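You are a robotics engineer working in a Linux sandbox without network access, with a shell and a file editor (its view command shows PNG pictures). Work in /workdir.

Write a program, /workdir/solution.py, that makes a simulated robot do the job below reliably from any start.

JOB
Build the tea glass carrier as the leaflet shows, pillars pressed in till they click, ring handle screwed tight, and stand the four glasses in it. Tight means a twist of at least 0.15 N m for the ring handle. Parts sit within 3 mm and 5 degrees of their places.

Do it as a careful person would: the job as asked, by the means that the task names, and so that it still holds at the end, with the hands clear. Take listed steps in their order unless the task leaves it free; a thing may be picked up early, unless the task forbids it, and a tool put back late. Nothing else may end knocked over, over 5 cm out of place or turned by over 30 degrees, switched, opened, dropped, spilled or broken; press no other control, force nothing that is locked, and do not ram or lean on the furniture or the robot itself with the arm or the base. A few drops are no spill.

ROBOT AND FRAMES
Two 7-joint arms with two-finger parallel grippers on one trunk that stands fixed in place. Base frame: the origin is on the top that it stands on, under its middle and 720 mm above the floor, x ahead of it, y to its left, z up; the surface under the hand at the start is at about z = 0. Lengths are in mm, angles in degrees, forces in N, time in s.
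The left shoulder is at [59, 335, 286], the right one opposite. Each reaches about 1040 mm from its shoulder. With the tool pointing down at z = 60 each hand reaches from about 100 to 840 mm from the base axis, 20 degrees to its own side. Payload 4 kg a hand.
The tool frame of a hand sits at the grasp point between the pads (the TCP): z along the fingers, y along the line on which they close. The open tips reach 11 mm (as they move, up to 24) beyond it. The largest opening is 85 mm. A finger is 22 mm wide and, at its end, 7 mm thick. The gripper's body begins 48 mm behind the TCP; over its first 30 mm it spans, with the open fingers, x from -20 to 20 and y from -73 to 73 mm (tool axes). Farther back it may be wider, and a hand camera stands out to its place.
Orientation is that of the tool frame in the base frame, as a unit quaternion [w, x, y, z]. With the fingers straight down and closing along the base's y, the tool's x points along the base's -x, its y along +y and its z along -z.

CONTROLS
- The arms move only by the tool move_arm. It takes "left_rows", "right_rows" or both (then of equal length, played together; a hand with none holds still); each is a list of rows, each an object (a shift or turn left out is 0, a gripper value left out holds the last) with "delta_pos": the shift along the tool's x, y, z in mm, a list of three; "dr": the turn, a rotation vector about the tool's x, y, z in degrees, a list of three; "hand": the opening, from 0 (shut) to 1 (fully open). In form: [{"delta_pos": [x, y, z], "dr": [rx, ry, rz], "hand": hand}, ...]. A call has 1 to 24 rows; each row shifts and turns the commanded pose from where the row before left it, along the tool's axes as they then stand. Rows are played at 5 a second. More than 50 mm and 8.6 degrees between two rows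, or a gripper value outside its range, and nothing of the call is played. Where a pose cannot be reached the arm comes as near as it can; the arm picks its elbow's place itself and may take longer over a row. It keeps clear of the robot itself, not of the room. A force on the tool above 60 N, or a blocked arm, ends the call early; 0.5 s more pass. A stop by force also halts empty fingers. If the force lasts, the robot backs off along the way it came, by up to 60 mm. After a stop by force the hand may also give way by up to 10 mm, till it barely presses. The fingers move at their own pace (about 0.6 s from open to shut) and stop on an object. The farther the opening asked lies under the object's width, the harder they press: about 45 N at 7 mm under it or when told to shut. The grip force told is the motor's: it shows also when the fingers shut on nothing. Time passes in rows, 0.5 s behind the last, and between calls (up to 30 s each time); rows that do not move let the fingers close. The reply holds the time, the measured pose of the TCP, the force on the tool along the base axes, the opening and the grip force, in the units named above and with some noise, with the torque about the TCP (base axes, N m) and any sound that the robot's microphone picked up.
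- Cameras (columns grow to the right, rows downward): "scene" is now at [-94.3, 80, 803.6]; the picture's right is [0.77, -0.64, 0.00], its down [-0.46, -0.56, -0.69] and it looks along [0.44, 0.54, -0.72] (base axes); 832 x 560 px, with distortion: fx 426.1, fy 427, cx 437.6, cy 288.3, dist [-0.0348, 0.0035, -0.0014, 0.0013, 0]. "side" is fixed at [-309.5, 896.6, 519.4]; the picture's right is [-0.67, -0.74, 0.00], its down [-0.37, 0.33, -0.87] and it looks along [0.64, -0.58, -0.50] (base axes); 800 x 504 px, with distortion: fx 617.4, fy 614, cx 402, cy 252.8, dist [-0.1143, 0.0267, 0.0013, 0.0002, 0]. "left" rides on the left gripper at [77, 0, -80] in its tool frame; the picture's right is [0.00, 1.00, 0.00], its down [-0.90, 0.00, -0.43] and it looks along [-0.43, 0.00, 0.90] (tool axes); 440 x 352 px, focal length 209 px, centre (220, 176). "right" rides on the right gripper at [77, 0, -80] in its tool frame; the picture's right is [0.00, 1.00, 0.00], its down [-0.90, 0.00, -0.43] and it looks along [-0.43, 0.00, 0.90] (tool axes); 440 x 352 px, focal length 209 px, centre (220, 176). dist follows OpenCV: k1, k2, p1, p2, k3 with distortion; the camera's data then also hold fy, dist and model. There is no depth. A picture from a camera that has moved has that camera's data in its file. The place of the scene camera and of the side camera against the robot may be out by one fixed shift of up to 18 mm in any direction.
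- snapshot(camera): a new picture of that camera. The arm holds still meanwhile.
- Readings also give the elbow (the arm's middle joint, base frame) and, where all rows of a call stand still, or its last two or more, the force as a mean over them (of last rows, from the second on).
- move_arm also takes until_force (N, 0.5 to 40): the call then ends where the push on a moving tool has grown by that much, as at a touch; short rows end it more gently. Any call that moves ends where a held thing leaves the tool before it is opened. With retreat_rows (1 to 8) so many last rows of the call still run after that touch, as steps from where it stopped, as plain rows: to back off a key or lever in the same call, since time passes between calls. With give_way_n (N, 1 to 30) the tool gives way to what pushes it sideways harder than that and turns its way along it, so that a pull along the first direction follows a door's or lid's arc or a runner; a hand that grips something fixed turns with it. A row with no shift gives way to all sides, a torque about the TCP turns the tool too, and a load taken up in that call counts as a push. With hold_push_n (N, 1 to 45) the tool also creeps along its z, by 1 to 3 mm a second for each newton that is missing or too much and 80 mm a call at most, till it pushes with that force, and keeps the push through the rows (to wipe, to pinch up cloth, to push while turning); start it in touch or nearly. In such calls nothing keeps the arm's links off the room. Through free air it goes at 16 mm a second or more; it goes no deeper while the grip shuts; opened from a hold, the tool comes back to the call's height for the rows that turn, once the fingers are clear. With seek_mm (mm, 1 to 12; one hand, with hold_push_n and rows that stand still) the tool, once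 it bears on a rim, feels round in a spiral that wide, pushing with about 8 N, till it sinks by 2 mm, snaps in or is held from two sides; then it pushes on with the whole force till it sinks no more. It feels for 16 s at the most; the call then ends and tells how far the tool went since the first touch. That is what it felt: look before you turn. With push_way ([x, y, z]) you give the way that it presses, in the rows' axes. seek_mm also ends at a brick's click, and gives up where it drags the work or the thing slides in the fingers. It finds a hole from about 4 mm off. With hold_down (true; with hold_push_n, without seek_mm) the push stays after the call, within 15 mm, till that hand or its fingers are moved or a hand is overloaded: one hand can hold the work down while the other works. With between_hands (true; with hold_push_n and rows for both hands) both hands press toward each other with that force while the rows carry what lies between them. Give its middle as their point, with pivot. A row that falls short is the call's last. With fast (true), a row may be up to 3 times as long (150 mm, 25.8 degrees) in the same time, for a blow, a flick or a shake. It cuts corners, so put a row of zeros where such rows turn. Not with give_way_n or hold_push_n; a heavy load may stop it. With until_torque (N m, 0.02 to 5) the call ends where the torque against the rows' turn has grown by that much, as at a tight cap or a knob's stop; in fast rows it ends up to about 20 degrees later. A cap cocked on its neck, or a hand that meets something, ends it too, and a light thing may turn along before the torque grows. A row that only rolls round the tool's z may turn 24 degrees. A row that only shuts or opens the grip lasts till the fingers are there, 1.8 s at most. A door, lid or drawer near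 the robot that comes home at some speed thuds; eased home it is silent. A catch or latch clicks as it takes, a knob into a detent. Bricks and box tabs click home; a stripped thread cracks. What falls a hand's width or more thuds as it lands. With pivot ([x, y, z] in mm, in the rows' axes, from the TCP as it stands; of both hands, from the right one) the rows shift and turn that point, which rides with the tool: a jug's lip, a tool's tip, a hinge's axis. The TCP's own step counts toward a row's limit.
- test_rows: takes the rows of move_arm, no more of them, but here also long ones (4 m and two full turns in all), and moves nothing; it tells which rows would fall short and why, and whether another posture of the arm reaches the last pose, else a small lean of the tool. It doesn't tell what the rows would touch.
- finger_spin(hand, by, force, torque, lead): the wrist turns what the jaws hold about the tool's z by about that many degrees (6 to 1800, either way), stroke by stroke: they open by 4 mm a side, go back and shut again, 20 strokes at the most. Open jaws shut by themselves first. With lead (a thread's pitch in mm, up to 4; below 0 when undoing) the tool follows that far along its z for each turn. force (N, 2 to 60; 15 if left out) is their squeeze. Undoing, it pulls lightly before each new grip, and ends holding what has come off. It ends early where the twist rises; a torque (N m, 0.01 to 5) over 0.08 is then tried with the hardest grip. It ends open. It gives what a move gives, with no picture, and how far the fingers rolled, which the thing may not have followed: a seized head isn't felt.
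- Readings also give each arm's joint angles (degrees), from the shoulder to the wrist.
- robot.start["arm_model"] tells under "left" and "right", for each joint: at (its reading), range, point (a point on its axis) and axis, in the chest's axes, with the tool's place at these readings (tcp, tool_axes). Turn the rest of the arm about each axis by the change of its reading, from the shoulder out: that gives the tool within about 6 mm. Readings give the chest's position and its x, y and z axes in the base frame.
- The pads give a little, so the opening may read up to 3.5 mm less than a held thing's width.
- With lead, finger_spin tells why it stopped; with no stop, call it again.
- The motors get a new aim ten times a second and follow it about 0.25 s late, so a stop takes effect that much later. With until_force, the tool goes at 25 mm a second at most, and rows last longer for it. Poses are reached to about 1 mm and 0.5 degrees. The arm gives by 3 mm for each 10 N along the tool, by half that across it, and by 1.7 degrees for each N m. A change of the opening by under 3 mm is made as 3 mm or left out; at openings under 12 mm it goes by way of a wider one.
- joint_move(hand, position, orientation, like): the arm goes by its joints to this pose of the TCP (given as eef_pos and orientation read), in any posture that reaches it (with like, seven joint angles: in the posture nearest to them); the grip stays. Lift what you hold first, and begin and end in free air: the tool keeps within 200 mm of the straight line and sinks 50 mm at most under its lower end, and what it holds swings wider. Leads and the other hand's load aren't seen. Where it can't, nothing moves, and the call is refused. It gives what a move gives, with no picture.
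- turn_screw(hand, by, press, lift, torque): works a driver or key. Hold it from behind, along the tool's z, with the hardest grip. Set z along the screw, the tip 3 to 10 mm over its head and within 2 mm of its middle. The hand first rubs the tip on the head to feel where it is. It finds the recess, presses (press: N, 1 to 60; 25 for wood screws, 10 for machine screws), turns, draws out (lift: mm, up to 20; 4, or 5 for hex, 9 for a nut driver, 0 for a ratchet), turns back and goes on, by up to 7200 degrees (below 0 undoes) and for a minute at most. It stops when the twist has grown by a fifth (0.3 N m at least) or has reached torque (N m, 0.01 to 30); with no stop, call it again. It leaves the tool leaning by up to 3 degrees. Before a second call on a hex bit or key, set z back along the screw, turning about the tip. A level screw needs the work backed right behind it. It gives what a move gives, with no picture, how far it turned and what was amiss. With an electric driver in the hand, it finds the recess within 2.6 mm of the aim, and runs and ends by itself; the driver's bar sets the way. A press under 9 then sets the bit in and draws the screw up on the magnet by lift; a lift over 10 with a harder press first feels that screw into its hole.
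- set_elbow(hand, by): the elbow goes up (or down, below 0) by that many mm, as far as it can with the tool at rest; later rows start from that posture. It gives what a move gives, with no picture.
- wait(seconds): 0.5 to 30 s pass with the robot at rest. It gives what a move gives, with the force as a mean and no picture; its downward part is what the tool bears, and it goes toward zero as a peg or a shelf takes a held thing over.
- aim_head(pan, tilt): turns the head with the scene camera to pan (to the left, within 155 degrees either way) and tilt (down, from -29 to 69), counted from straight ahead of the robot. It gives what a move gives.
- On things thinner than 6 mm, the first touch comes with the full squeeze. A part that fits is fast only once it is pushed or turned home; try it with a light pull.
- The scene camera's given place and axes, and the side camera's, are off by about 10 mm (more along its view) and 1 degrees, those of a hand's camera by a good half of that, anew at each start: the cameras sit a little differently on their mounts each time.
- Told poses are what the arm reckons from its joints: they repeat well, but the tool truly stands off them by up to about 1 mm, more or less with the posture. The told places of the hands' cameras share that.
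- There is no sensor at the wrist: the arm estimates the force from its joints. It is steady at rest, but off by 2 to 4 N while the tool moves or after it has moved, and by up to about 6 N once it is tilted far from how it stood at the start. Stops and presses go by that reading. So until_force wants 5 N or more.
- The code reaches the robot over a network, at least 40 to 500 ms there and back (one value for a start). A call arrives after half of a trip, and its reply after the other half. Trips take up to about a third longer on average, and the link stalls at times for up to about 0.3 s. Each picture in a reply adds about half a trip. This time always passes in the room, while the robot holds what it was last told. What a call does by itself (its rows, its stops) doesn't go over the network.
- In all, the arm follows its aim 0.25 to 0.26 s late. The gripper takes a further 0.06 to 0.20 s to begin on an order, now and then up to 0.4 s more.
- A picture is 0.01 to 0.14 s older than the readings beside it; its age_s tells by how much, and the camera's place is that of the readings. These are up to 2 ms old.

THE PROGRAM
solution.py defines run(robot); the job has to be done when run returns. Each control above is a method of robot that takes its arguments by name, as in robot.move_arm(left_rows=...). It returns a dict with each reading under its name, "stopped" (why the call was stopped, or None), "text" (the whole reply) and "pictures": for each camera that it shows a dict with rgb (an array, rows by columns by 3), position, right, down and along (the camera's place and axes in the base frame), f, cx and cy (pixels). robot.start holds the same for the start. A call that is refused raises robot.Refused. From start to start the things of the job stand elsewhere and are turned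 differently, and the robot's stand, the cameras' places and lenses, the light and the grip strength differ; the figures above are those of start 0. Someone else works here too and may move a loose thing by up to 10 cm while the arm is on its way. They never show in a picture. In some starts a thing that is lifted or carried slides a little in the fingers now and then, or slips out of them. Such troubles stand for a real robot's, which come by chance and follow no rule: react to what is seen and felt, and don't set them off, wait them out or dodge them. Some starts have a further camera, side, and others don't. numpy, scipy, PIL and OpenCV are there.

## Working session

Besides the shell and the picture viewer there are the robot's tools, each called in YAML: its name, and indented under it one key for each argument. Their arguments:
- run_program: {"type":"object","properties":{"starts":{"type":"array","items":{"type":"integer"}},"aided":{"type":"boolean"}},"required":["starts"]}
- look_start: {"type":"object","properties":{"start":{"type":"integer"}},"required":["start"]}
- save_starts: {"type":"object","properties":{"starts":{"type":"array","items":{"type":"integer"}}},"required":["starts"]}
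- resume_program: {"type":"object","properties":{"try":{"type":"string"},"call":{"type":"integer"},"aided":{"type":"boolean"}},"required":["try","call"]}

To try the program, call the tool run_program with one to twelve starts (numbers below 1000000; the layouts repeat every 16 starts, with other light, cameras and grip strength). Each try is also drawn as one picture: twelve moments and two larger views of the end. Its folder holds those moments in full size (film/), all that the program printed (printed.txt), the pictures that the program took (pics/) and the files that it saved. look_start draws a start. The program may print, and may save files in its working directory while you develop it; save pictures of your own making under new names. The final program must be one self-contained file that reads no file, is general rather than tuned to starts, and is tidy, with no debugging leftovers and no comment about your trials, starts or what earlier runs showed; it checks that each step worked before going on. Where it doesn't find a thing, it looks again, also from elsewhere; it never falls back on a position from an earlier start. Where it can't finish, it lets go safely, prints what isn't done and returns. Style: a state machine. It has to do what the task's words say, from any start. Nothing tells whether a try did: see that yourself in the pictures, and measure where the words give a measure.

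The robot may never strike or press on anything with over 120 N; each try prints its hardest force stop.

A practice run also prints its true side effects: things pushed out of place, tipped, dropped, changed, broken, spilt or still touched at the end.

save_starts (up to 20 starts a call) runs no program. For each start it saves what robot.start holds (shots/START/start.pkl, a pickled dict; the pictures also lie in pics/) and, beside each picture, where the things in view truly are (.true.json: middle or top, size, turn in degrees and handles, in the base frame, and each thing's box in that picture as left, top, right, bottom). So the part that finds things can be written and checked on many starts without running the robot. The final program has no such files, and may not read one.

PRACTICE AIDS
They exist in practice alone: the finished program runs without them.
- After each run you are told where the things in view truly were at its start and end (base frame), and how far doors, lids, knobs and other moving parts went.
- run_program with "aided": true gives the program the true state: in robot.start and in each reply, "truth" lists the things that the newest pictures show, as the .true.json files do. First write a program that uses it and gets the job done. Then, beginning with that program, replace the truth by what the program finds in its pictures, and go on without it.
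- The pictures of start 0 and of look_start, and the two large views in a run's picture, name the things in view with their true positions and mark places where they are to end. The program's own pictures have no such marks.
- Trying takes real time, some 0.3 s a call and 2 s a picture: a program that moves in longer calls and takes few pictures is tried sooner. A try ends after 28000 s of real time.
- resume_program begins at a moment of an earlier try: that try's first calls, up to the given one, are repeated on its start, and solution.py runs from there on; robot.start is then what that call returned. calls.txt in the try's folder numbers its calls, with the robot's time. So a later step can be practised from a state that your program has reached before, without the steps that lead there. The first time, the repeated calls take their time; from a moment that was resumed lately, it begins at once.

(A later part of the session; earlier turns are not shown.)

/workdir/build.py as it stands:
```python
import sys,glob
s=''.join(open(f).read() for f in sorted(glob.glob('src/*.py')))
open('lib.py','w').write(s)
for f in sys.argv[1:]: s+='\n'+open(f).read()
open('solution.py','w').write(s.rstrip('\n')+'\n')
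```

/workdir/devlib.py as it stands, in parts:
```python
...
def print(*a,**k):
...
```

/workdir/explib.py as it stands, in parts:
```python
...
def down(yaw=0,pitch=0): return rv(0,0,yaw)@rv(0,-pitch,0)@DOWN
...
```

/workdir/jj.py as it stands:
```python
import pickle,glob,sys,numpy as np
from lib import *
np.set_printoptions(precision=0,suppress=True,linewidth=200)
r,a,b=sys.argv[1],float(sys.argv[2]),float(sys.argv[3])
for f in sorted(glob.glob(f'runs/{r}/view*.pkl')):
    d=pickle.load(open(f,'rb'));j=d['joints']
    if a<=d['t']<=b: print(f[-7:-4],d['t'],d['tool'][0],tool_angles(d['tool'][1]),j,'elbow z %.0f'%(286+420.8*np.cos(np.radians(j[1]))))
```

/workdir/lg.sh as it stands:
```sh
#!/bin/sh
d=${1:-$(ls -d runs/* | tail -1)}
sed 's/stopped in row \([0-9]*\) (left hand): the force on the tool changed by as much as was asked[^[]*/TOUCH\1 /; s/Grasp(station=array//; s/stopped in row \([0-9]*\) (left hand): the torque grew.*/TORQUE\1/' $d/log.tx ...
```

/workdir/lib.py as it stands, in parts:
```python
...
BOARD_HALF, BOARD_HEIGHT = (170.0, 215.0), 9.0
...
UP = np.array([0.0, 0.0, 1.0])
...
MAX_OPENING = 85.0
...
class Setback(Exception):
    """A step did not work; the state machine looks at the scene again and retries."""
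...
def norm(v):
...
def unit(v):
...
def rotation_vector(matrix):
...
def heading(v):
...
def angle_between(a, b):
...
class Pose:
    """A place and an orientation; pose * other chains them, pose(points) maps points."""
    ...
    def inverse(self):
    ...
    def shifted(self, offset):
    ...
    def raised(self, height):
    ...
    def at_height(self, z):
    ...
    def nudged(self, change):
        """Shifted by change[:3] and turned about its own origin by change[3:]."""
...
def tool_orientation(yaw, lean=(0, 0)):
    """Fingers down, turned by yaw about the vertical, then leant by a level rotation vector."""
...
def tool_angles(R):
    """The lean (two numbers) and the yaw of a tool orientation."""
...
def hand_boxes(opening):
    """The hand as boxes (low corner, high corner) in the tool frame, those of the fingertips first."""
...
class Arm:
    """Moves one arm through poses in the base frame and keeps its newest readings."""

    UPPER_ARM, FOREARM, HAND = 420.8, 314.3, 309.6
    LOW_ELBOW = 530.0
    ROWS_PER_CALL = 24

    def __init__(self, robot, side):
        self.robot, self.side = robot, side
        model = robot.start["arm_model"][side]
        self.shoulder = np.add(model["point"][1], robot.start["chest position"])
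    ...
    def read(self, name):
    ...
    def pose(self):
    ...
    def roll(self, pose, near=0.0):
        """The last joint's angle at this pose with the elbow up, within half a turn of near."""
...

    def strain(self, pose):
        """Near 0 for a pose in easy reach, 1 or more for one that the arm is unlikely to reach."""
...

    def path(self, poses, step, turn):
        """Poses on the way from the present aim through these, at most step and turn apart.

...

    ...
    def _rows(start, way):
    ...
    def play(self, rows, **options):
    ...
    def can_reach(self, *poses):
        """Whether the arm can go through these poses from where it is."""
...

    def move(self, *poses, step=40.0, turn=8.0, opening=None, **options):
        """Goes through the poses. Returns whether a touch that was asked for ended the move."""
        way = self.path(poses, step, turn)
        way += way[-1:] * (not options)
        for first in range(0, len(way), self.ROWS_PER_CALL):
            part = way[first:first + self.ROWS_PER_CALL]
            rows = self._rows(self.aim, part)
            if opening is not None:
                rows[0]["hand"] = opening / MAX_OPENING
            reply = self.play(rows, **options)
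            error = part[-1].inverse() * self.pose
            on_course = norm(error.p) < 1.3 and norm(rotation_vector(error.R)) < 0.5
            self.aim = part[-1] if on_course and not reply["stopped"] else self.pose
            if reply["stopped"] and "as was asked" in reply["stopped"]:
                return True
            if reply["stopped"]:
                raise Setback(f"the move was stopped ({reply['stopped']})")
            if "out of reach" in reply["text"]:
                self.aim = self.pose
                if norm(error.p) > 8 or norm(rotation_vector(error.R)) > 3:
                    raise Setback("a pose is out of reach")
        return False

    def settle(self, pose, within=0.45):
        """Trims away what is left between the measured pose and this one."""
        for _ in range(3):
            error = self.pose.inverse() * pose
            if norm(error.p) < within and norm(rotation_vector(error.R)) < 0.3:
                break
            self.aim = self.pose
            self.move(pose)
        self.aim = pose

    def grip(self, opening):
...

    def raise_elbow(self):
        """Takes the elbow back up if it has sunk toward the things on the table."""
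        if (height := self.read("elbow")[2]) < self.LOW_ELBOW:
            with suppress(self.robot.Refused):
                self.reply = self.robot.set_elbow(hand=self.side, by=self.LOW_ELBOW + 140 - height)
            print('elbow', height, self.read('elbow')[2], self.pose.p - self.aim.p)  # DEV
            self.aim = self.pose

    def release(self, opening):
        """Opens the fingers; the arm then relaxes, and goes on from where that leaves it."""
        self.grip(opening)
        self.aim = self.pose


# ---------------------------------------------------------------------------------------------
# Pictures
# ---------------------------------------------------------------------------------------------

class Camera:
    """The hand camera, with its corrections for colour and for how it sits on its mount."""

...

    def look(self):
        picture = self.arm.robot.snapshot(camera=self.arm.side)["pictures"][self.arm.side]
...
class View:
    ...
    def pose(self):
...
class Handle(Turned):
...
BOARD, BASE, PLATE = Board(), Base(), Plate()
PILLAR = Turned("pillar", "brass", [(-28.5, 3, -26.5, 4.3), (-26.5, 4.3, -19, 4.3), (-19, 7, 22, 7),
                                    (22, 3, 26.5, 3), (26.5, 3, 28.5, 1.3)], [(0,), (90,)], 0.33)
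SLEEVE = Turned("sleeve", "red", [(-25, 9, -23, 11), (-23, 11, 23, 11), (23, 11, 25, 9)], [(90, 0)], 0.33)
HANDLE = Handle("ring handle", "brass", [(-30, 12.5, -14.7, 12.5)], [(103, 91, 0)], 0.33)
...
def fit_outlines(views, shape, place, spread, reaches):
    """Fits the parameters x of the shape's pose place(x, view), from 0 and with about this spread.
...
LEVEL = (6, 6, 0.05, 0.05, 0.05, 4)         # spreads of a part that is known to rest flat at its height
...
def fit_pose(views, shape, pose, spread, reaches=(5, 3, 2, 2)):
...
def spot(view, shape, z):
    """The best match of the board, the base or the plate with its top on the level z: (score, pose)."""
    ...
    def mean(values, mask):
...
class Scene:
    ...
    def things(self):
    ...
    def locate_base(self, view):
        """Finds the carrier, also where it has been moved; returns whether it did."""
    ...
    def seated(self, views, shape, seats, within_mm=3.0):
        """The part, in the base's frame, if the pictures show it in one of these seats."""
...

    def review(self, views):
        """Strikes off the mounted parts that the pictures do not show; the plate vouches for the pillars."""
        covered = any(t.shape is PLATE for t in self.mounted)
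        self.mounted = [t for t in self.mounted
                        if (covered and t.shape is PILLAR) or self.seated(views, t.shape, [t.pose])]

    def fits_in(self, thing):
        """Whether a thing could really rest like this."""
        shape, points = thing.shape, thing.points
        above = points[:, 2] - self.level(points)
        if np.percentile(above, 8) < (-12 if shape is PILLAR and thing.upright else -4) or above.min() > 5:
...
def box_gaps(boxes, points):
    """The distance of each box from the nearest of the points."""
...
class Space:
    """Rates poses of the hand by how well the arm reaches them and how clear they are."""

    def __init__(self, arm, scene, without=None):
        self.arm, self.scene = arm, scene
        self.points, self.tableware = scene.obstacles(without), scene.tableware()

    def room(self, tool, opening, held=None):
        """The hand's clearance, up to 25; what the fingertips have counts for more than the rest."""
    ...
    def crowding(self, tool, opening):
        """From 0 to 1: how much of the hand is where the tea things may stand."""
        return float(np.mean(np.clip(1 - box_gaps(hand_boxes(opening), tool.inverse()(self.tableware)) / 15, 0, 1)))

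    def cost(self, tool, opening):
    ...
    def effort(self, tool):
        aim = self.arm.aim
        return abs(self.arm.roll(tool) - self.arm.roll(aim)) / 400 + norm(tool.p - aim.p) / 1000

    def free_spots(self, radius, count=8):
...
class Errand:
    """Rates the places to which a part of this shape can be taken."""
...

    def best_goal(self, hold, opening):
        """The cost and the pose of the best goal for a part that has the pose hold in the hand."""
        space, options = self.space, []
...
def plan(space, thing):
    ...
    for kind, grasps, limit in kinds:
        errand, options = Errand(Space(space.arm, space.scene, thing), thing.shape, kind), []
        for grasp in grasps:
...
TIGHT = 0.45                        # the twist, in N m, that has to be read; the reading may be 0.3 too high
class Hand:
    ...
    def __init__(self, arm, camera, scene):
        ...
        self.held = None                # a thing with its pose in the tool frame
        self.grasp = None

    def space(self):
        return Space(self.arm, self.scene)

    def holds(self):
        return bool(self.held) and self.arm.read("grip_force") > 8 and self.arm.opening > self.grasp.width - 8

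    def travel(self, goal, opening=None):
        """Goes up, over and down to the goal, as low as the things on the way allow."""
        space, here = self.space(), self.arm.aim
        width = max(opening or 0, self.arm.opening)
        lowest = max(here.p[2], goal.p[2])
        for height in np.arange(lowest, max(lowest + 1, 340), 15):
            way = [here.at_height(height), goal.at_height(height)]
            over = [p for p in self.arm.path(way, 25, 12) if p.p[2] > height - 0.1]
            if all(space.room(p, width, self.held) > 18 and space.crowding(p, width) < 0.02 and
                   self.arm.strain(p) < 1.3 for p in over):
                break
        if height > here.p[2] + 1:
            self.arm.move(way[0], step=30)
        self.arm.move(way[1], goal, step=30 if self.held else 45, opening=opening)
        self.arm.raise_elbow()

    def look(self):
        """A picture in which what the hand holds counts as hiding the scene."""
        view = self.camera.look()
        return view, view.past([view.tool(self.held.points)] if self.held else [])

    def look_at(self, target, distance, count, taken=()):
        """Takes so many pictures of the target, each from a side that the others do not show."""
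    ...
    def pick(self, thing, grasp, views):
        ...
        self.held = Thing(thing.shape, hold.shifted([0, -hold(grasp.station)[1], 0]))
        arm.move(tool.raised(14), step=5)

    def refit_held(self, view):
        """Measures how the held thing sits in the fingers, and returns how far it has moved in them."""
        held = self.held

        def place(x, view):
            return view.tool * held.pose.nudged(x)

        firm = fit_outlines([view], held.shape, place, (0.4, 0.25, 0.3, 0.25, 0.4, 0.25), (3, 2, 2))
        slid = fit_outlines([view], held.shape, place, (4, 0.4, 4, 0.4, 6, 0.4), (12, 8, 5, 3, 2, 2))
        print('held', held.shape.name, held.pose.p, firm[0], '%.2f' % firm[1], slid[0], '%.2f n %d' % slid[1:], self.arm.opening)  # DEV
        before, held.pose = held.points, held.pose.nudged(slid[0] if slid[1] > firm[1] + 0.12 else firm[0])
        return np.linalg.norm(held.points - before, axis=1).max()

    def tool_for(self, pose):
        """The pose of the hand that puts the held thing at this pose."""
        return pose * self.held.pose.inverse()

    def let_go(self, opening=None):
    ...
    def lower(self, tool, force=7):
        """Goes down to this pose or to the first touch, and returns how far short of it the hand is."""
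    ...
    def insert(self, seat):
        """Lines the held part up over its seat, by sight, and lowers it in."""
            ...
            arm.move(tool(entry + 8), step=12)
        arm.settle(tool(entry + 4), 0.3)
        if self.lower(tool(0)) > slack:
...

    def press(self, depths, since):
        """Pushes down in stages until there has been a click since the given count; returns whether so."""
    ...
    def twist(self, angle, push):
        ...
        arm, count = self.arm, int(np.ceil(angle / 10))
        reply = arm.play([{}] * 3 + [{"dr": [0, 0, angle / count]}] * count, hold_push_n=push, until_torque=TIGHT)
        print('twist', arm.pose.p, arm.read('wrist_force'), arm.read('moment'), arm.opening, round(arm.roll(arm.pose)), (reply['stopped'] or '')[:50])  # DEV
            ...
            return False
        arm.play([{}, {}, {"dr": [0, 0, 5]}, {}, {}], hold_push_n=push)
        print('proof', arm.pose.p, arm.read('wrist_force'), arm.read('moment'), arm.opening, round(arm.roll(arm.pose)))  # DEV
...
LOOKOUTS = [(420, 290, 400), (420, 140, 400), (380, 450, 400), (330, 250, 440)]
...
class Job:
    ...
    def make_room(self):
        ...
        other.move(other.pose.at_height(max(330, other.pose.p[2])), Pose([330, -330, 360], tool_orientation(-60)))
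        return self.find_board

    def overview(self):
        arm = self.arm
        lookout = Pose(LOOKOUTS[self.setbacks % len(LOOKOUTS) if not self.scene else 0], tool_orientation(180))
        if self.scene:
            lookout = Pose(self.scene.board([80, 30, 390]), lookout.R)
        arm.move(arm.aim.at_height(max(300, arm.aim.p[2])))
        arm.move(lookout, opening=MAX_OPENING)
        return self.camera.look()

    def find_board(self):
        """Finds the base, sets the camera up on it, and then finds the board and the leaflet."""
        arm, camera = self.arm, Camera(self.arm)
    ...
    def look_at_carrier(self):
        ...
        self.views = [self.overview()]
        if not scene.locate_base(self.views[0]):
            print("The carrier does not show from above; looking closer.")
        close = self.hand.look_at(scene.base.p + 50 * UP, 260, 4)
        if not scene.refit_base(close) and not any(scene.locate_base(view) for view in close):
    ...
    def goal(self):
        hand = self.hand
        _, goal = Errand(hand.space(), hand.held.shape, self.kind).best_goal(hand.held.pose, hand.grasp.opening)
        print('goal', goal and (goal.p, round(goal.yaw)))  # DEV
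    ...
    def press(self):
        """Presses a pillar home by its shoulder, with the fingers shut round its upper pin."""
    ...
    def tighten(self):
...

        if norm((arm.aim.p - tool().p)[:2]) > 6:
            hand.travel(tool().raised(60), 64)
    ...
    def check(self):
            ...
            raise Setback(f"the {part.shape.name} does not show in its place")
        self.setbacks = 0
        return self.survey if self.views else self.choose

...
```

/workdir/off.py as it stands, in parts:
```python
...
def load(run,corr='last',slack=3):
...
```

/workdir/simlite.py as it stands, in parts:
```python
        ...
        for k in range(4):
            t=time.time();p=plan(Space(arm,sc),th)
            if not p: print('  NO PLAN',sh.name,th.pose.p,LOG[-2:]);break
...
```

```bash
cd /workdir && python3 - <<'E'
import pickle,glob
for r in ('015_start42','016_start42','015_start35','015_start32','015_start47'):
    last={}
    for f in sorted(glob.glob(f'runs/{r}/view*.pkl')):
        d=pickle.load(open(f,'rb'))
        for t in d['truth'] or []:
            if any(k in t['name'] for k in ('leaflet','mug','tea cup','tray','saucer','sugar','jug','spoon')):
                key=t['name'];c=t['centre'];L=last.setdefault(key,[])
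                m=min(L,key=lambda q:sum((a-b)**2 for a,b in zip(q,c))) if L else None
                dist=m and sum((a-b)**2 for a,b in zip(m,c))**.5
                if m is None or dist>35: L.append(c)
                elif dist>1.5: print(r,f[-7:-4],d['t'],key,m,'->',c);L.remove(m);L.append(c)
    print(r,last.get('glass carrier leaflet'))
E
```

```text
015_start42 110 906.5 mug [314.0, 582.0, 124.0] -> [319.0, 581.0, 124.0]
015_start42 110 906.5 mug [383.0, 575.0, 124.0] -> [388.0, 574.0, 124.0]
015_start42 110 906.5 tea cup [473.0, 581.0, 116.0] -> [477.0, 580.0, 116.0]
015_start42 111 911.2 mug [319.0, 581.0, 124.0] -> [331.0, 575.0, 124.0]
015_start42 111 911.2 mug [388.0, 574.0, 124.0] -> [399.0, 569.0, 124.0]
015_start42 111 911.2 tea cup [477.0, 580.0, 116.0] -> [489.0, 577.0, 116.0]
015_start42 [[662.0, 220.0, 133.0]]
016_start42 [[662.0, 220.0, 133.0]]
015_start35 093 723.1 teaspoon [420.0, -160.0, 7.0] -> [420.0, -165.0, 7.0]
015_start35 [[662.0, 173.0, 133.0]]
015_start32 [[665.0, 425.0, 133.0]]
015_start47 [[665.0, 225.0, 133.0]]
```

```bash
cd /workdir && cat > slides.py <<'E'
from off import *
import sys
TN={'pillar':'brass pillar','plate':'teal hole plate','sleeve':'red sleeve','ring handle':'ring handle','glass':'tea glass'}
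def episodes(run):
    ds=[pickle.load(open(f,'rb')) for f in sorted(glob.glob(f'runs/{run}/view*.pkl'))];E=[];prev=False
    for i,d in enumerate(ds):
        h=d.get('held')
        if h and not prev: E.append((h,[]))
        if h: E[-1][1].append(i)
        prev=bool(h)
    return ds,E
if __name__=='__main__':
  for run in [r[5:] for a in sys.argv[1:] for r in sorted(glob.glob(f'runs/{a}*'))]:
    ds,E=episodes(run);o=[]
    for (n,p,R),idx in E:
        for i in idx:
            tool=Pose(*ds[i]['tool']);P=tool*Pose(p,R);T=[t for t in ds[i]['truth'] or [] if t['name']==TN[n]]
            if not T: continue
            t=min(T,key=lambda t:norm(t['centre']-P.p));d=t['centre']-P.p
            if norm(d)>2.8 or abs(t['tilt']-P.tilt)>2.5: o.append('%s v%d d(tool) %s dz %.1f tilt %d/%.0f'%(n[:5],i,np.round(d@tool.R,1),d[2],t['tilt'],P.tilt))
    print(run,len(E));[print('   ',x) for x in o]
E
python3 slides.py 014 015
```

```text
014_start20 7
015_start32 9
    plate v50 d(tool) [0.2 0.3 3.1] dz -3.1 tilt 0/0
    plate v51 d(tool) [0.1 0.3 2.9] dz -2.9 tilt 0/0
015_start35 13
    plate v43 d(tool) [-0.2 -0.4  3.6] dz -3.6 tilt 0/0
015_start42 12
    plate v48 d(tool) [0.2 0.6 2.8] dz -2.8 tilt 0/0
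015_start47 10
    plate v39 d(tool) [0.5 0.  3.5] dz -3.5 tilt 0/0
    plate v40 d(tool) [0.6 0.  3.4] dz -3.4 tilt 0/0
```

```bash
cd /workdir && ls runs/015_start42/film; ./lg.sh runs/015_start42 | tail -62 | head -24; python3 jj.py 015_start42 850 930
```

```text
00_0s.png
01_43s.png
02_95s.png
03_135s.png
04_188s.png
05_234s.png
06_328s.png
07_406s.png
08_558s.png
09_771s.png
10_857s.png
11_963s.png
STAND cost 2.4345150626579932
STAND cost 3.110673239254584
STAND cost 4.47515630820559
STAND cost 100.0
LAY cost 6.3893349474376
plan LAY ([0., 0., 0.]), width=48, depth=14, yaw=180, lean=40)
refit glass [124.35 426.44  23.77] d [-0.12 -0.19  0.13] tilt 84.2 sup 0.81 n 336 score 0.52
      v109 true-est [ 0.7 -0.4 -0.8] tilt 85/84.2
gripped 48.9 40.2 [ 1.7 -0.1  0.8] [-0.    0.17  0.11]
== put_down 894.1
goal (array([296.62, 390.47,  32.63]), -90)
Setback: a pose is out of reach.
== recover 903.3
held glass [-0.14  0.    7.9 ] [ 0.22 -0.02  0.1   0.03  0.09 -0.04] 0.68 [-0.03 -0.21  2.78  0.15  0.75 -0.22] 0.70 n 57 48.9
      v110 true-est [-0.5  0.5 -0.2] tilt 97/96.5 moved 0.3
== put_down 906.5
goal (array([296.62, 390.47,  32.63]), -90)
Setback: a pose is out of reach.
== recover 908.0
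held glass [ 0.07 -0.02  8.  ] [-0.18 -0.12  0.04  0.02  0.16 -0.03] 0.77 [-1.04 -0.2   2.12  0.08  1.03 -0.12] 0.79 n 57 48.9
      v111 true-est [-0.7  0.5  0.1] tilt 95/93.8 moved 0.3
== put_down 911.2
goal (array([296.62, 390.47,  32.63]), -90)
Setback: a pose is out of reach.
105 858.3 [443. 156. 191.] [  0.  -0. 150.] [ -15.   36.  -62.  100. -145.  -66.  152.] elbow z 625
106 864.1 [179. 410. 119.] [  3.  25. -60.] [ -37.   20.  -27.  137. -160.  -51.   52.] elbow z 681
107 870.2 [116. 483. 119.] [-23. -10.  60.] [-127.   28.  -50.  134. -171.  -48.   10.] elbow z 657
108 876.7 [185. 395. 111.] [ 15.  26. -30.] [ -42.   38.  -62.  138. -140.  -64.  -24.] elbow z 618
109 881.3 [129. 425. 125.] [ 13.  38. -19.] [ -47.   39.  -57.  139. -143.  -70.  -26.] elbow z 611
110 906.5 [276. 399. 147.] [-33.   4. 120.] [ -72.  108. -138.  123. -129. -114.  174.] elbow z 157
111 911.2 [279. 396. 188.] [-34.   4. 115.] [ -69.  104. -144.  120. -133. -114.  175.] elbow z 185
112 916.1 [281. 395. 229.] [-35.   3. 111.] [ -66.  100. -150.  117. -137. -116.  174.] elbow z 211
113 920.7 [283. 393. 269.] [-36.   3. 108.] [ -64.   96. -154.  113. -140. -116.  175.] elbow z 243
114 925.3 [284. 392. 309.] [-36.   2. 105.] [ -62.   91. -157.  109. -142. -117.  175.] elbow z 277
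115 930.0 [285. 390. 348.] [-36.   2. 104.] [ -61.   86. -159.  104. -144. -117.  176.] elbow z 315
```

View /workdir/runs/015_start42/film.png

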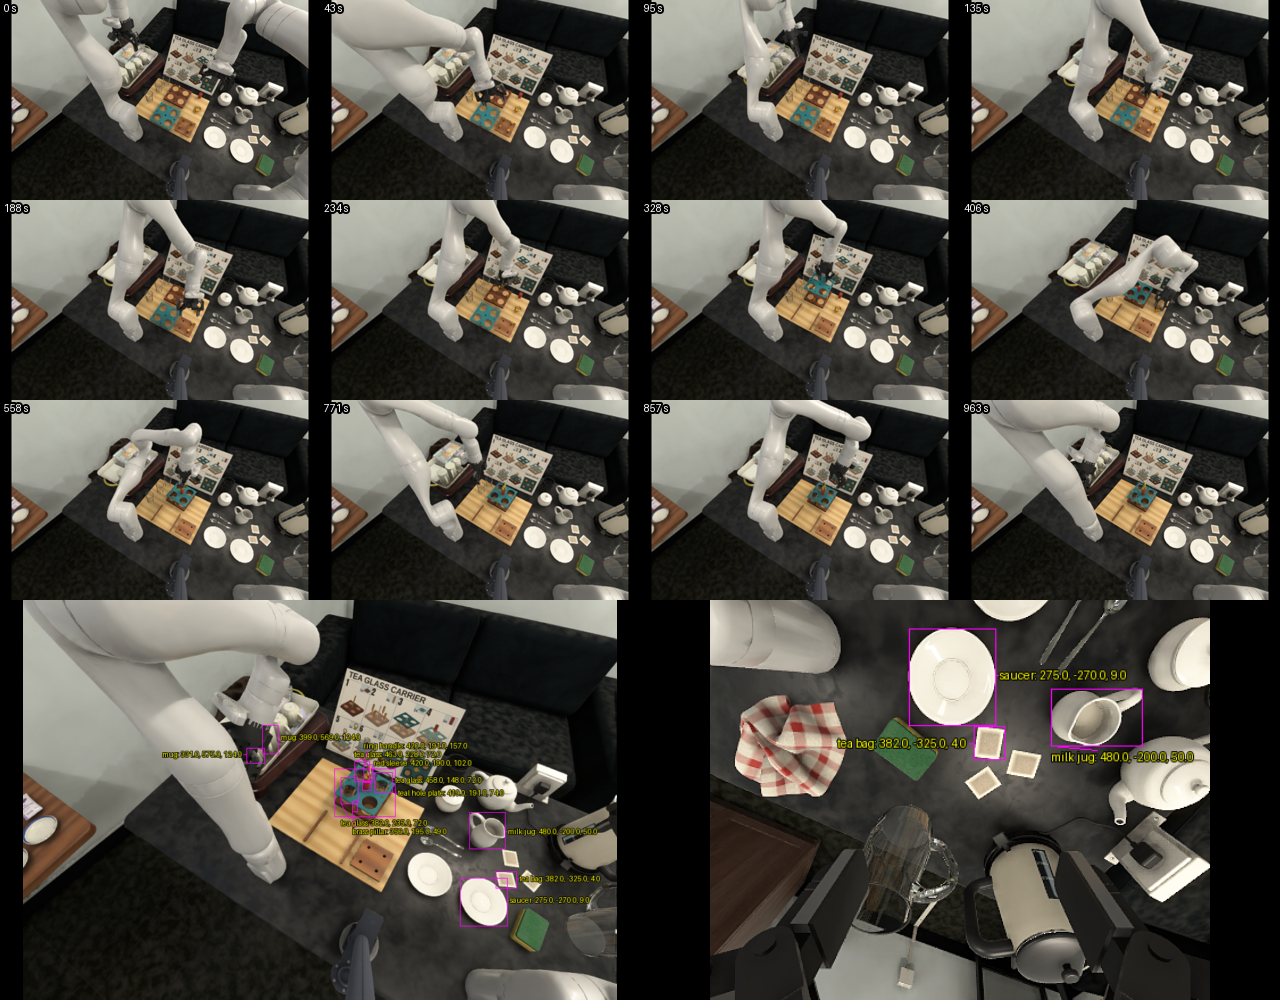

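```bash
cd /workdir && cat > ed.py <<'E'
def sub(f,a,b):
    f='src/'+f+'.py';s=open(f).read();assert s.count(a)>=1,(f,a);open(f,'w').write(s.replace(a,b,1))
def between(f,a,b,new):
    f='src/'+f+'.py';s=open(f).read();i=s.index(a);j=s.index(b,i+1) if b else len(s);open(f,'w').write(s[:i]+new+s[j:])
E
python3 - <<'E'
from ed import *
between('20_arm','    def strain(','    def path(','''    def elbow(self, pose):
        """The elbow's highest place, from the shoulder, for this pose."""
        wrist = self.wrist(pose)
        distance, level = norm(wrist), norm(wrist[:2])
        rise = np.arctan2(wrist[2], level) + np.arccos(np.clip(
            (self.UPPER_ARM ** 2 + distance ** 2 - self.FOREARM ** 2) / (2 * self.UPPER_ARM * distance), -1, 1))
        return self.UPPER_ARM * np.r_[np.cos(rise) * wrist[:2] / level, np.sin(rise)]

    def strain(self, pose):
        """Near 0 for a pose in easy reach, 1 or more for one at a joint's limit or where the wrist may flip."""
        wrist = self.wrist(pose)
        distance = norm(wrist)
        if not 245 < distance < 725 or norm(wrist[:2]) < 120:
            return 9.0
        forearm, across = unit(wrist - self.elbow(pose)), unit(np.cross(UP, wrist))
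        bend = angle_between(forearm, pose.axis)
        twist = abs(heading([np.cross(across, forearm) @ pose.axis, across @ pose.axis]))
        return max(0.0, (290 - distance) / 38, (distance - 670) / 50, (bend - 95) / 18, (30 - bend) / 15,
                   (twist - 55) / 35, (abs(self.roll(pose)) + twist / 3 - 135) / 35)

    @property
    def flipped(self):
        """Whether the wrist has gone over into the posture in which it has little room to turn."""
        joints = self.read("joint angles")
        return joints[5] < 0 or abs(joints[4]) > 120

''')
between('20_arm','    def move(','    def settle(','''    def move(self, *poses, step=40.0, turn=8.0, opening=None, **options):
        """Goes through the poses. Returns whether a touch that was asked for ended the move."""
        way = self.path(poses, step, turn)
        way += way[-1:] * (not options)
        calls = int(np.ceil(len(way) / (self.ROWS_PER_CALL if options else 14)))
        for call, indices in enumerate(np.array_split(np.arange(len(way)), calls)):
            if call and not options:
                self.raise_elbow()
            part = [way[k] for k in indices]
            rows = self._rows(self.aim, part)
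            if opening is not None:
                rows[0]["hand"] = opening / MAX_OPENING
            reply = self.play(rows, **options)
            error = part[-1].inverse() * self.pose
            on_course = norm(error.p) < 1.3 and norm(rotation_vector(error.R)) < 0.5
            self.aim = part[-1] if on_course and not reply["stopped"] else self.pose
            if reply["stopped"] and "as was asked" in reply["stopped"]:
                return True
            if reply["stopped"]:
                raise Setback(f"the move was stopped ({reply['stopped']})")
            if "out of reach" in reply["text"]:
                self.aim = self.pose
                if norm(error.p) > 8 or norm(rotation_vector(error.R)) > 3:
                    raise Setback("a pose is out of reach")
        return False

    def push(self, force, rows, **options):
        """Plays the rows while pushing straight down with this force."""
        reply = self.play(rows, hold_push_n=force, push_way=(-UP @ self.pose.R).tolist(), **options)
        self.aim = self.pose
        return reply

''')
between('20_arm','    def raise_elbow(','    def release(','''    def raise_elbow(self):
        """Takes the elbow back up if it has sunk toward the things on the table."""
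        sunk = (self.shoulder + self.elbow(self.aim))[2] - self.read("elbow")[2]
        if sunk > 70:
            with suppress(self.robot.Refused):
                self.reply = self.robot.set_elbow(hand=self.side, by=sunk - 10)
            print('elbow', round(sunk), self.read('elbow')[2], self.pose.p - self.aim.p, self.read('joint angles'))  # DEV
            self.aim = self.pose

    def unwind(self, place):
        """Goes by the joints to an easy posture, with the fingers down at this place high above the things."""
        print('UNWIND', self.read('joint angles'))  # DEV
        self.move(self.aim.at_height(place[2]))
        x, y, z, w = Rotation.from_matrix(tool_orientation(heading(place - self.shoulder) - 180)).as_quat()
        self.reply = self.robot.joint_move(hand=self.side, position=list(place), orientation=[w, x, y, z],
                                           like=self.EASY_POSTURE)
        print('UNWOUND', self.read('joint angles'), self.pose.p)  # DEV
        self.aim = self.pose

''')
sub('20_arm','    LOW_ELBOW = 530.0\n','    EASY_POSTURE = [0, 10, 0, 90, 0, 80, 0]\n')
between('60_hand','    def travel(','    def look(self','''    def travel(self, goal, opening=None):
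        """Goes up, over and down to the goal, as low as the things on the way allow."""
        arm, space = self.arm, self.space()
        if arm.flipped:
            arm.unwind(self.scene.board([20, 0, 400]))
        here, width = arm.aim, max(opening or 0, arm.opening)
        lowest = max(here.p[2], goal.p[2])
        for height in np.arange(lowest, max(lowest + 1, 340), 15):
            way = [here.at_height(height), goal.at_height(height)]
            over = [p for p in arm.path(way, 25, 12) if p.p[2] > height - 0.1]
            if max(map(arm.strain, over)) > 1.2 > arm.strain(upright := Pose(
                    over[len(over) // 2].p, tool_orientation(tool_angles(over[len(over) // 2].R)[2]))):
                way.insert(1, upright)
                over = [p for p in arm.path(way, 25, 12) if p.p[2] > height - 0.1]
            if all(space.room(p, width, self.held) > 18 and space.crowding(p, width) == 0 for p in over):
                break
        if height > here.p[2] + 1:
            arm.move(way[0], step=30)
        arm.move(*way[1:], goal, step=30 if self.held else 45, opening=opening)
        arm.raise_elbow()

''')
sub('60_hand','''        self.grasp = None

    def space(self):
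        return Space(self.arm, self.scene)
''','''        self.grasp = None
        self.firm_hold = None           # that pose, as it was when the thing last moved in the fingers
        self.variety = 0.0

    def space(self):
        return Space(self.arm, self.scene, self.variety)
''')
sub('60_hand','''        arm.move(tool.raised(14), step=5)
''','''        self.firm_hold = self.held.pose
        arm.move(tool.raised(14), step=5)
''')
between('60_hand','    def refit_held(','    def tool_for(','''    def refit_held(self, view):
        """Measures how the held thing sits in the fingers, and returns how far that is from what was thought."""
        held, before = self.held, self.held.points

        def place(x, view):
            return view.tool * self.firm_hold.nudged(x)

        firm = fit_outlines([view], held.shape, place, (0.3, 0.2, 0.2, 0.2, 0.3, 0.2), (3, 2, 2))
        slid = fit_outlines([view], held.shape, place, (3, 0.3, 4, 0.3, 4, 0.3), (12, 8, 5, 3, 2, 2))
        print('held', held.shape.name, held.pose.p, firm[0], '%.2f' % firm[1], slid[0], '%.2f n %d' % slid[1:], self.arm.opening)  # DEV
        if slid[1] > firm[1] + 0.3:
            held.pose = self.firm_hold = self.firm_hold.nudged(slid[0])
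        else:
            held.pose = self.firm_hold.nudged(firm[0])
        return np.linalg.norm(held.points - before, axis=1).max()

''')
between('60_hand','''        arm.settle(tool(entry + 4), 0.3)''','    def press(','''        for aside in np.outer((0, 2.5, -2.5), unit(tool(0).R[:, 0] * [1, 1, 0])):
            arm.settle(tool(entry + 4).shifted(aside), 0.3)
            goal = tool(0).shifted(aside)
            if (short := self.lower(goal)) > slack:
                arm.push(11, [{}] * 4)
                print('eased', arm.pose.p - goal.p)  # DEV
                short, before = arm.pose.p[2] - goal.p[2], short
                if slack < short < before - 2:
                    short = self.lower(goal)
            if short < slack:
                return
            arm.move(arm.aim.at_height(max(arm.aim.p[2], tool(entry + 4).p[2]) + 6), step=6)
        raise Setback(f"the {shape.name} does not go in")

''')
sub('60_hand','''arm.play([{}] * 3 + [{"dr": [0, 0, angle / count]}] * count, hold_push_n=push, until_torque=TIGHT)''','''arm.push(push, [{}] * 3 + [{"dr": [0, 0, angle / count]}] * count, until_torque=TIGHT)''')
sub('60_hand','''arm.play([{}, {}, {"dr": [0, 0, 5]}, {}, {}], hold_push_n=push)''','''arm.push(push, [{}, {}, {"dr": [0, 0, 7]}, {}, {}])''')
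sub('50_plan','''    def __init__(self, arm, scene, without=None):
        self.arm, self.scene = arm, scene
''','''    chance = np.random.default_rng(0)

    def __init__(self, arm, scene, variety, without=None):
        self.arm, self.scene = arm, scene
        self.variety = variety          # a random share of each rating, so that a retry goes another way
''')
sub('50_plan','''        return abs(self.arm.roll(tool) - self.arm.roll(aim)) / 400 + norm(tool.p - aim.p) / 1000
''','''        return (abs(self.arm.roll(tool) - self.arm.roll(aim)) / 400 + norm(tool.p - aim.p) / 1000 +
                self.variety * self.chance.random())
''')
sub('50_plan','Space(space.arm, space.scene, thing)','Space(space.arm, space.scene, space.variety, thing)')
sub('50_plan','''        """From 0 to 1: how much of the hand is where the tea things may stand."""
        return float(np.mean(np.clip(1 - box_gaps(hand_boxes(opening), tool.inverse()(self.tableware)) / 15, 0, 1)))''','''        """From 0 to 1: how much of the hand is where the tea things may stand."""
        nearness = np.clip(1 - box_gaps(hand_boxes(opening), tool.inverse()(self.tableware)) / 15, 0, 1)
        return float(nearness.mean() + nearness.max()) / 2''')
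sub('50_plan','''    def best_goal(self, hold, opening):
''','''    def reachable_goal(self, hold, opening):
        """The best goal that the arm can reach from where it is, or None."""
        arm = self.space.arm
        for _ in range(8):
            _, goal = self.best_goal(hold, opening)
            if not goal:
                break
            tool = goal * hold.inverse()
            if arm.flipped or arm.can_reach(*(pose.at_height(max(200, arm.aim.p[2])) for pose in (arm.aim, tool)), tool):
                return goal
            print('goal out of reach', goal.p)  # DEV
            self.goals.remove(goal)
        return None

    def best_goal(self, hold, opening):
''')
sub('70_job','''        _, goal = Errand(hand.space(), hand.held.shape, self.kind).best_goal(hand.held.pose, hand.grasp.opening)''','''        goal = Errand(hand.space(), hand.held.shape, self.kind).reachable_goal(hand.held.pose, hand.grasp.opening)''')
between('45_search','    def review(','    def fits_in(','''    def review(self, views):
        """Strikes off the mounted parts that the pictures do not show.

        The plate vouches for the pillars, and the ring handle for all that it holds down.
        """
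        shapes = [t.shape for t in self.mounted]
        hidden = (PILLAR, PLATE, SLEEVE) if HANDLE in shapes else (PILLAR,) if PLATE in shapes else ()
        self.mounted = [t for t in self.mounted if t.shape in hidden or self.seated(views, t.shape, [t.pose])]

''')
between('70_job','    def overview(','    def find_board(','''    def overview(self):
        arm = self.arm
        place = self.scene.board([80, 30, 390]) if self.scene else np.array(LOOKOUTS[self.setbacks % len(LOOKOUTS)])
        if arm.flipped:
            arm.unwind(place)
        arm.move(arm.aim.at_height(max(300, arm.aim.p[2])))
        arm.move(Pose(place, tool_orientation(180)), opening=MAX_OPENING)
        arm.raise_elbow()
        return self.camera.look()

''')
sub('70_job','''        if not scene.locate_base(self.views[0]):
            print("The carrier does not show from above; looking closer.")
''','''        board = fit_pose(self.views, BOARD, spot(self.views[0], BOARD, BOARD_HEIGHT)[1], LEVEL, (8, 5, 3, 2))
        print('board', board.pose.p, board.pose.yaw, board.support)  # DEV
        if board.support > 0.4:
            scene.board = board.pose
        scene.locate_base(self.views[0])
''')
sub('70_job','''        self.setbacks = 0
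        return self.survey if''','''        self.setbacks = self.hand.variety = 0
        return self.survey if''')
sub('70_job','''            return self.find_board
        if not hand.holds():''','''            return self.find_board
        hand.variety = min(4.0, 0.8 * (self.setbacks - 1))
        if not hand.holds():''')
sub('70_job','''        if norm((arm.aim.p - tool().p)[:2]) > 6:''','''        if norm((arm.aim.p - tool().p)[:2]) > 6 or arm.flipped:''')
E
sed -i 's/Space(arm,sc)/Space(arm,sc,0)/g' simlite.py; python3 build.py devlib.py; timeout 550 python3 simlite.py 16 26 14 17 19 20 25 27 31 7
```

```text
008_start16 11
  ring  STAND (397,286) c8.3 lean 55 roll -102>-21 bite 4.6 -> (383,233) 1s
  glass MOUNT (309,604) c1.5 lean -10 roll -11>46 bite 11.0 -> (469,384) 2s
  glass STAND (551,560) c1.7 lean 10 roll 28>-136 bite 11.0 -> (247,599) 0s
  glass STAND (106,594) c1.6 lean -45 roll -55>-108 bite 11.0 -> (366,283) 0s
008_start26 11
  ring  LAY (401,60) c1.4 lean 0 roll -30>-43 bite 10.0 -> (428,47) 1s
  ring  STAND (428,47) c6.6 lean -40 roll -26>-104 bite 4.6 -> (487,93) 0s
  glass STAND (120,424) c3.8 lean 55 roll 156>-6 bite 11.0 -> (411,400) 0s
009_start14 11
  ring  STAND (526,60) c3.7 lean 40 roll -62>-41 bite 3.0 -> (382,34) 1s
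  glass MOUNT (390,359) c1.0 lean -10 roll -9>-8 bite 11.0 -> (468,265) 2s
  glass STAND (547,378) c1.4 lean 10 roll 6>-121 bite 11.0 -> (317,400) 0s
009_start17 11
  ring  LAY (515,47) c6.0 lean 10 roll -152>-36 bite 3.4 -> (428,46) 1s
  ring  STAND (428,46) c6.6 lean -40 roll -26>-105 bite 4.6 -> (487,81) 0s
  glass MOUNT (184,396) c2.5 lean -20 roll -2>-115 bite 11.0 -> (388,263) 0s
009_start19 11
  sleev LAY (536,19) c2.0 lean 0 roll 145>-74 bite 8.8 -> (348,40) 1s
  sleev STAND (348,40) c1.0 lean -35 roll 76>-105 bite 6.1 -> (347,41) 1s
  ring  LAY (409,0) c1.7 lean 0 roll -108>-49 bite 9.4 -> (382,-1) 1s
  ring  STAND (382,-1) c2.9 lean -45 roll -31>-101 bite 4.1 -> (382,32) 1s
  glass MOUNT (206,338) c2.1 lean -20 roll 0>72 bite 11.0 -> (389,134) 0s
  glass STAND (547,318) c1.4 lean 5 roll 0>-123 bite 11.0 -> (318,351) 0s
009_start20 11
  ring  LAY (489,54) c1.3 lean 0 roll 93>-39 bite 10.0 -> (427,46) 1s
  ring  STAND (427,46) c6.4 lean -40 roll -26>-117 bite 4.6 -> (382,68) 0s
  glass MOUNT (400,362) c1.0 lean -10 roll -9>-8 bite 11.0 -> (468,263) 2s
  glass MOUNT (192,394) c2.1 lean -20 roll -3>78 bite 11.0 -> (388,183) 0s
  glass STAND (549,368) c1.4 lean 10 roll 6>-119 bite 11.0 -> (317,399) 0s
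009_start25 11
  ring  LAY (511,8) c6.2 lean 10 roll 98>-44 bite 6.0 -> (428,48) 1s
  ring  STAND (428,48) c6.5 lean -40 roll -26>-104 bite 4.6 -> (487,94) 0s
  glass MOUNT (383,379) c1.0 lean -10 roll -6>-8 bite 11.0 -> (468,265) 2s
  glass MOUNT (509,391) c1.2 lean -10 roll -7>86 bite 11.0 -> (388,185) 2s
  glass MOUNT (188,364) c2.9 lean -30 roll -7>-104 bite 11.0 -> (388,265) 0s
009_start27 11
  ring  LAY (454,-8) c4.5 lean -20 roll 26>-43 bite 6.5 -> (377,-2) 1s
  ring  STAND (377,-2) c6.2 lean -40 roll -32>-94 bite 4.6 -> (331,31) 1s
  glass MOUNT (162,328) c2.9 lean -30 roll -1>60 bite 11.0 -> (338,134) 0s
  glass STAND (499,345) c2.2 lean 5 roll 0>-99 bite 11.0 -> (374,-1) 1s
009_start31 11
  ring  LAY (484,19) c3.9 lean -10 roll -133>-30 bite 4.9 -> (428,48) 1s
  ring  STAND (428,48) c6.4 lean -40 roll -26>-106 bite 4.6 -> (475,82) 0s
  glass MOUNT (419,386) c1.0 lean -10 roll -5>-8 bite 11.0 -> (468,265) 2s
  glass LAY (127,406) c9.2 lean -40 roll 15>-35 bite 11.0 -> (233,389) 1s
  glass STAND (233,389) c2.0 lean 50 roll -139>0 bite 11.0 -> (365,84) 0s
009_start7 11
  ring  LAY (395,15) c2.9 lean 0 roll 14>-49 bite 10.0 -> (383,46) 1s
  ring  STAND (383,46) c3.3 lean -45 roll -27>-100 bite 4.1 -> (384,80) 1s
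  glass MOUNT (190,386) c2.7 lean -20 roll -4>-115 bite 11.0 -> (389,263) 0s
```

```bash
cd /workdir && ls && wc -l src/*.py && cat build.py && cat devlib.py
```

```text
build.py
cal.pkl
col.py
devlib.py
ed.py
exp0.py
explib.py
geo.py
gl.pkl
jj.py
lay.py
lg.sh
lib.py
meas.py
mkresume.py
mont.py
o.txt
o1.py
o2.py
o3.py
o4.py
o5.py
o6.py
o7.py
o8.py
off.py
pics
runs
scene_008_start16.pkl
scene_008_start26.pkl
scene_009_start14.pkl
scene_009_start17.pkl
scene_009_start19.pkl
scene_009_start20.pkl
scene_009_start25.pkl
scene_009_start27.pkl
scene_009_start31.pkl
scene_009_start7.pkl
shots
simlite.py
slides.py
solution.py
src
src_v1
start0
summ.py
t_resume.py
t_survey.py
t_x.py
v
x12.pkl
  178 src/10_core.py
  178 src/20_arm.py
  141 src/30_camera.py
  276 src/35_shapes.py
   37 src/40_square.py
  232 src/45_search.py
  227 src/50_plan.py
  217 src/60_hand.py
  304 src/70_job.py
 1790 total
import sys,glob
s=''.join(open(f).read() for f in sorted(glob.glob('src/*.py')))
open('lib.py','w').write(s)
for f in sys.argv[1:]: s+='\n'+open(f).read()
open('solution.py','w').write(s.rstrip('\n')+'\n')
# ---- dev hooks
import pickle as _pk
np.set_printoptions(precision=2,suppress=True,linewidth=200)
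_N=[0]; _LAST={}
import builtins as _b
def print(*a,**k):
    with open('log.txt','a') as f: _b.print(*a,file=f,**k)
_TN={'pillar':'brass pillar','plate':'teal hole plate','sleeve':'red sleeve','ring handle':'ring handle','glass':'tea glass'}
def _look(self):
    o=self.arm.robot.snapshot(camera=self.arm.side)
    pic=o["pictures"][self.arm.side]
    v=View(self,pic,self.arm.pose,self.arm.opening)
    v.truth=o.get('truth'); v.n=_N[0]
    h=_LAST.get('hand');h=h and h.held
    _pk.dump(dict(pic=pic,tool=(v.tool.p,v.tool.R),opening=v.opening,truth=o.get('truth'),corr=(self.correction.p,self.correction.R),t=self.arm.reply['t'],gain=self.gain,joints=self.arm.read('joint angles'),held=h and (h.shape.name,h.pose.p,h.pose.R)),open('view%03d.pkl'%_N[0],'wb'))
    _N[0]+=1
    return v
Camera.look=_look
def _err(view,shape,pose):
    T=[t for t in view.truth or [] if t['name']==_TN[shape.name]]
    if not T: return ''
    t=min(T,key=lambda t:norm(t['centre']-pose.p))
    return 'v%d true-est %s tilt %s/%.1f'%(view.n,np.round(t['centre']-pose.p,1),t.get('tilt'),pose.tilt)
_rh=Hand.refit_held
def _rh2(self,view):
    _LAST['hand']=self;r=_rh(self,view);print('     ',_err(view,self.held.shape,view.tool*self.held.pose),'moved %.1f'%r);return r
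Hand.refit_held=_rh2
_rf=Hand.refit
def _rf2(self,thing,views):
    _LAST['hand']=self
    try: _rf(self,thing,views)
    finally: views and print('     ',_err(views[-1],thing.shape,thing.pose))
Hand.refit=_rf2
_pl=Arm.play
def _pl2(self,rows,**o):
    r=_pl(self,rows,**o)
    if 'heard' in r['text'] and 'snap' not in r['text']: print('HEARD',r['t'],r['text'].split('heard')[1][:80])
    return r
Arm.play=_pl2
_choose=Job.choose
def _dump(self):
    P=lambda p:(p.p.tolist(),p.R.tolist());sc=self.scene
    d=dict(t=self.arm.reply['t'],corr=P(self.camera.correction),gain=self.camera.gain.tolist(),board=P(sc.board),leaflet=sc.leaflet,base=P(sc.base),
           loose=[(t.shape.name,P(t.pose)) for t in sc.loose],mounted=[(t.shape.name,P(t.pose)) for t in sc.mounted],model=self.robot.start.get('arm_model'))
    open('state%02d%s.txt'%(len(sc.mounted),'_%d'%self.all_setbacks if self.setbacks else ''),'w').write(repr(d))
    return _choose(self)
_dump.__name__='choose';Job.choose=_dump
```

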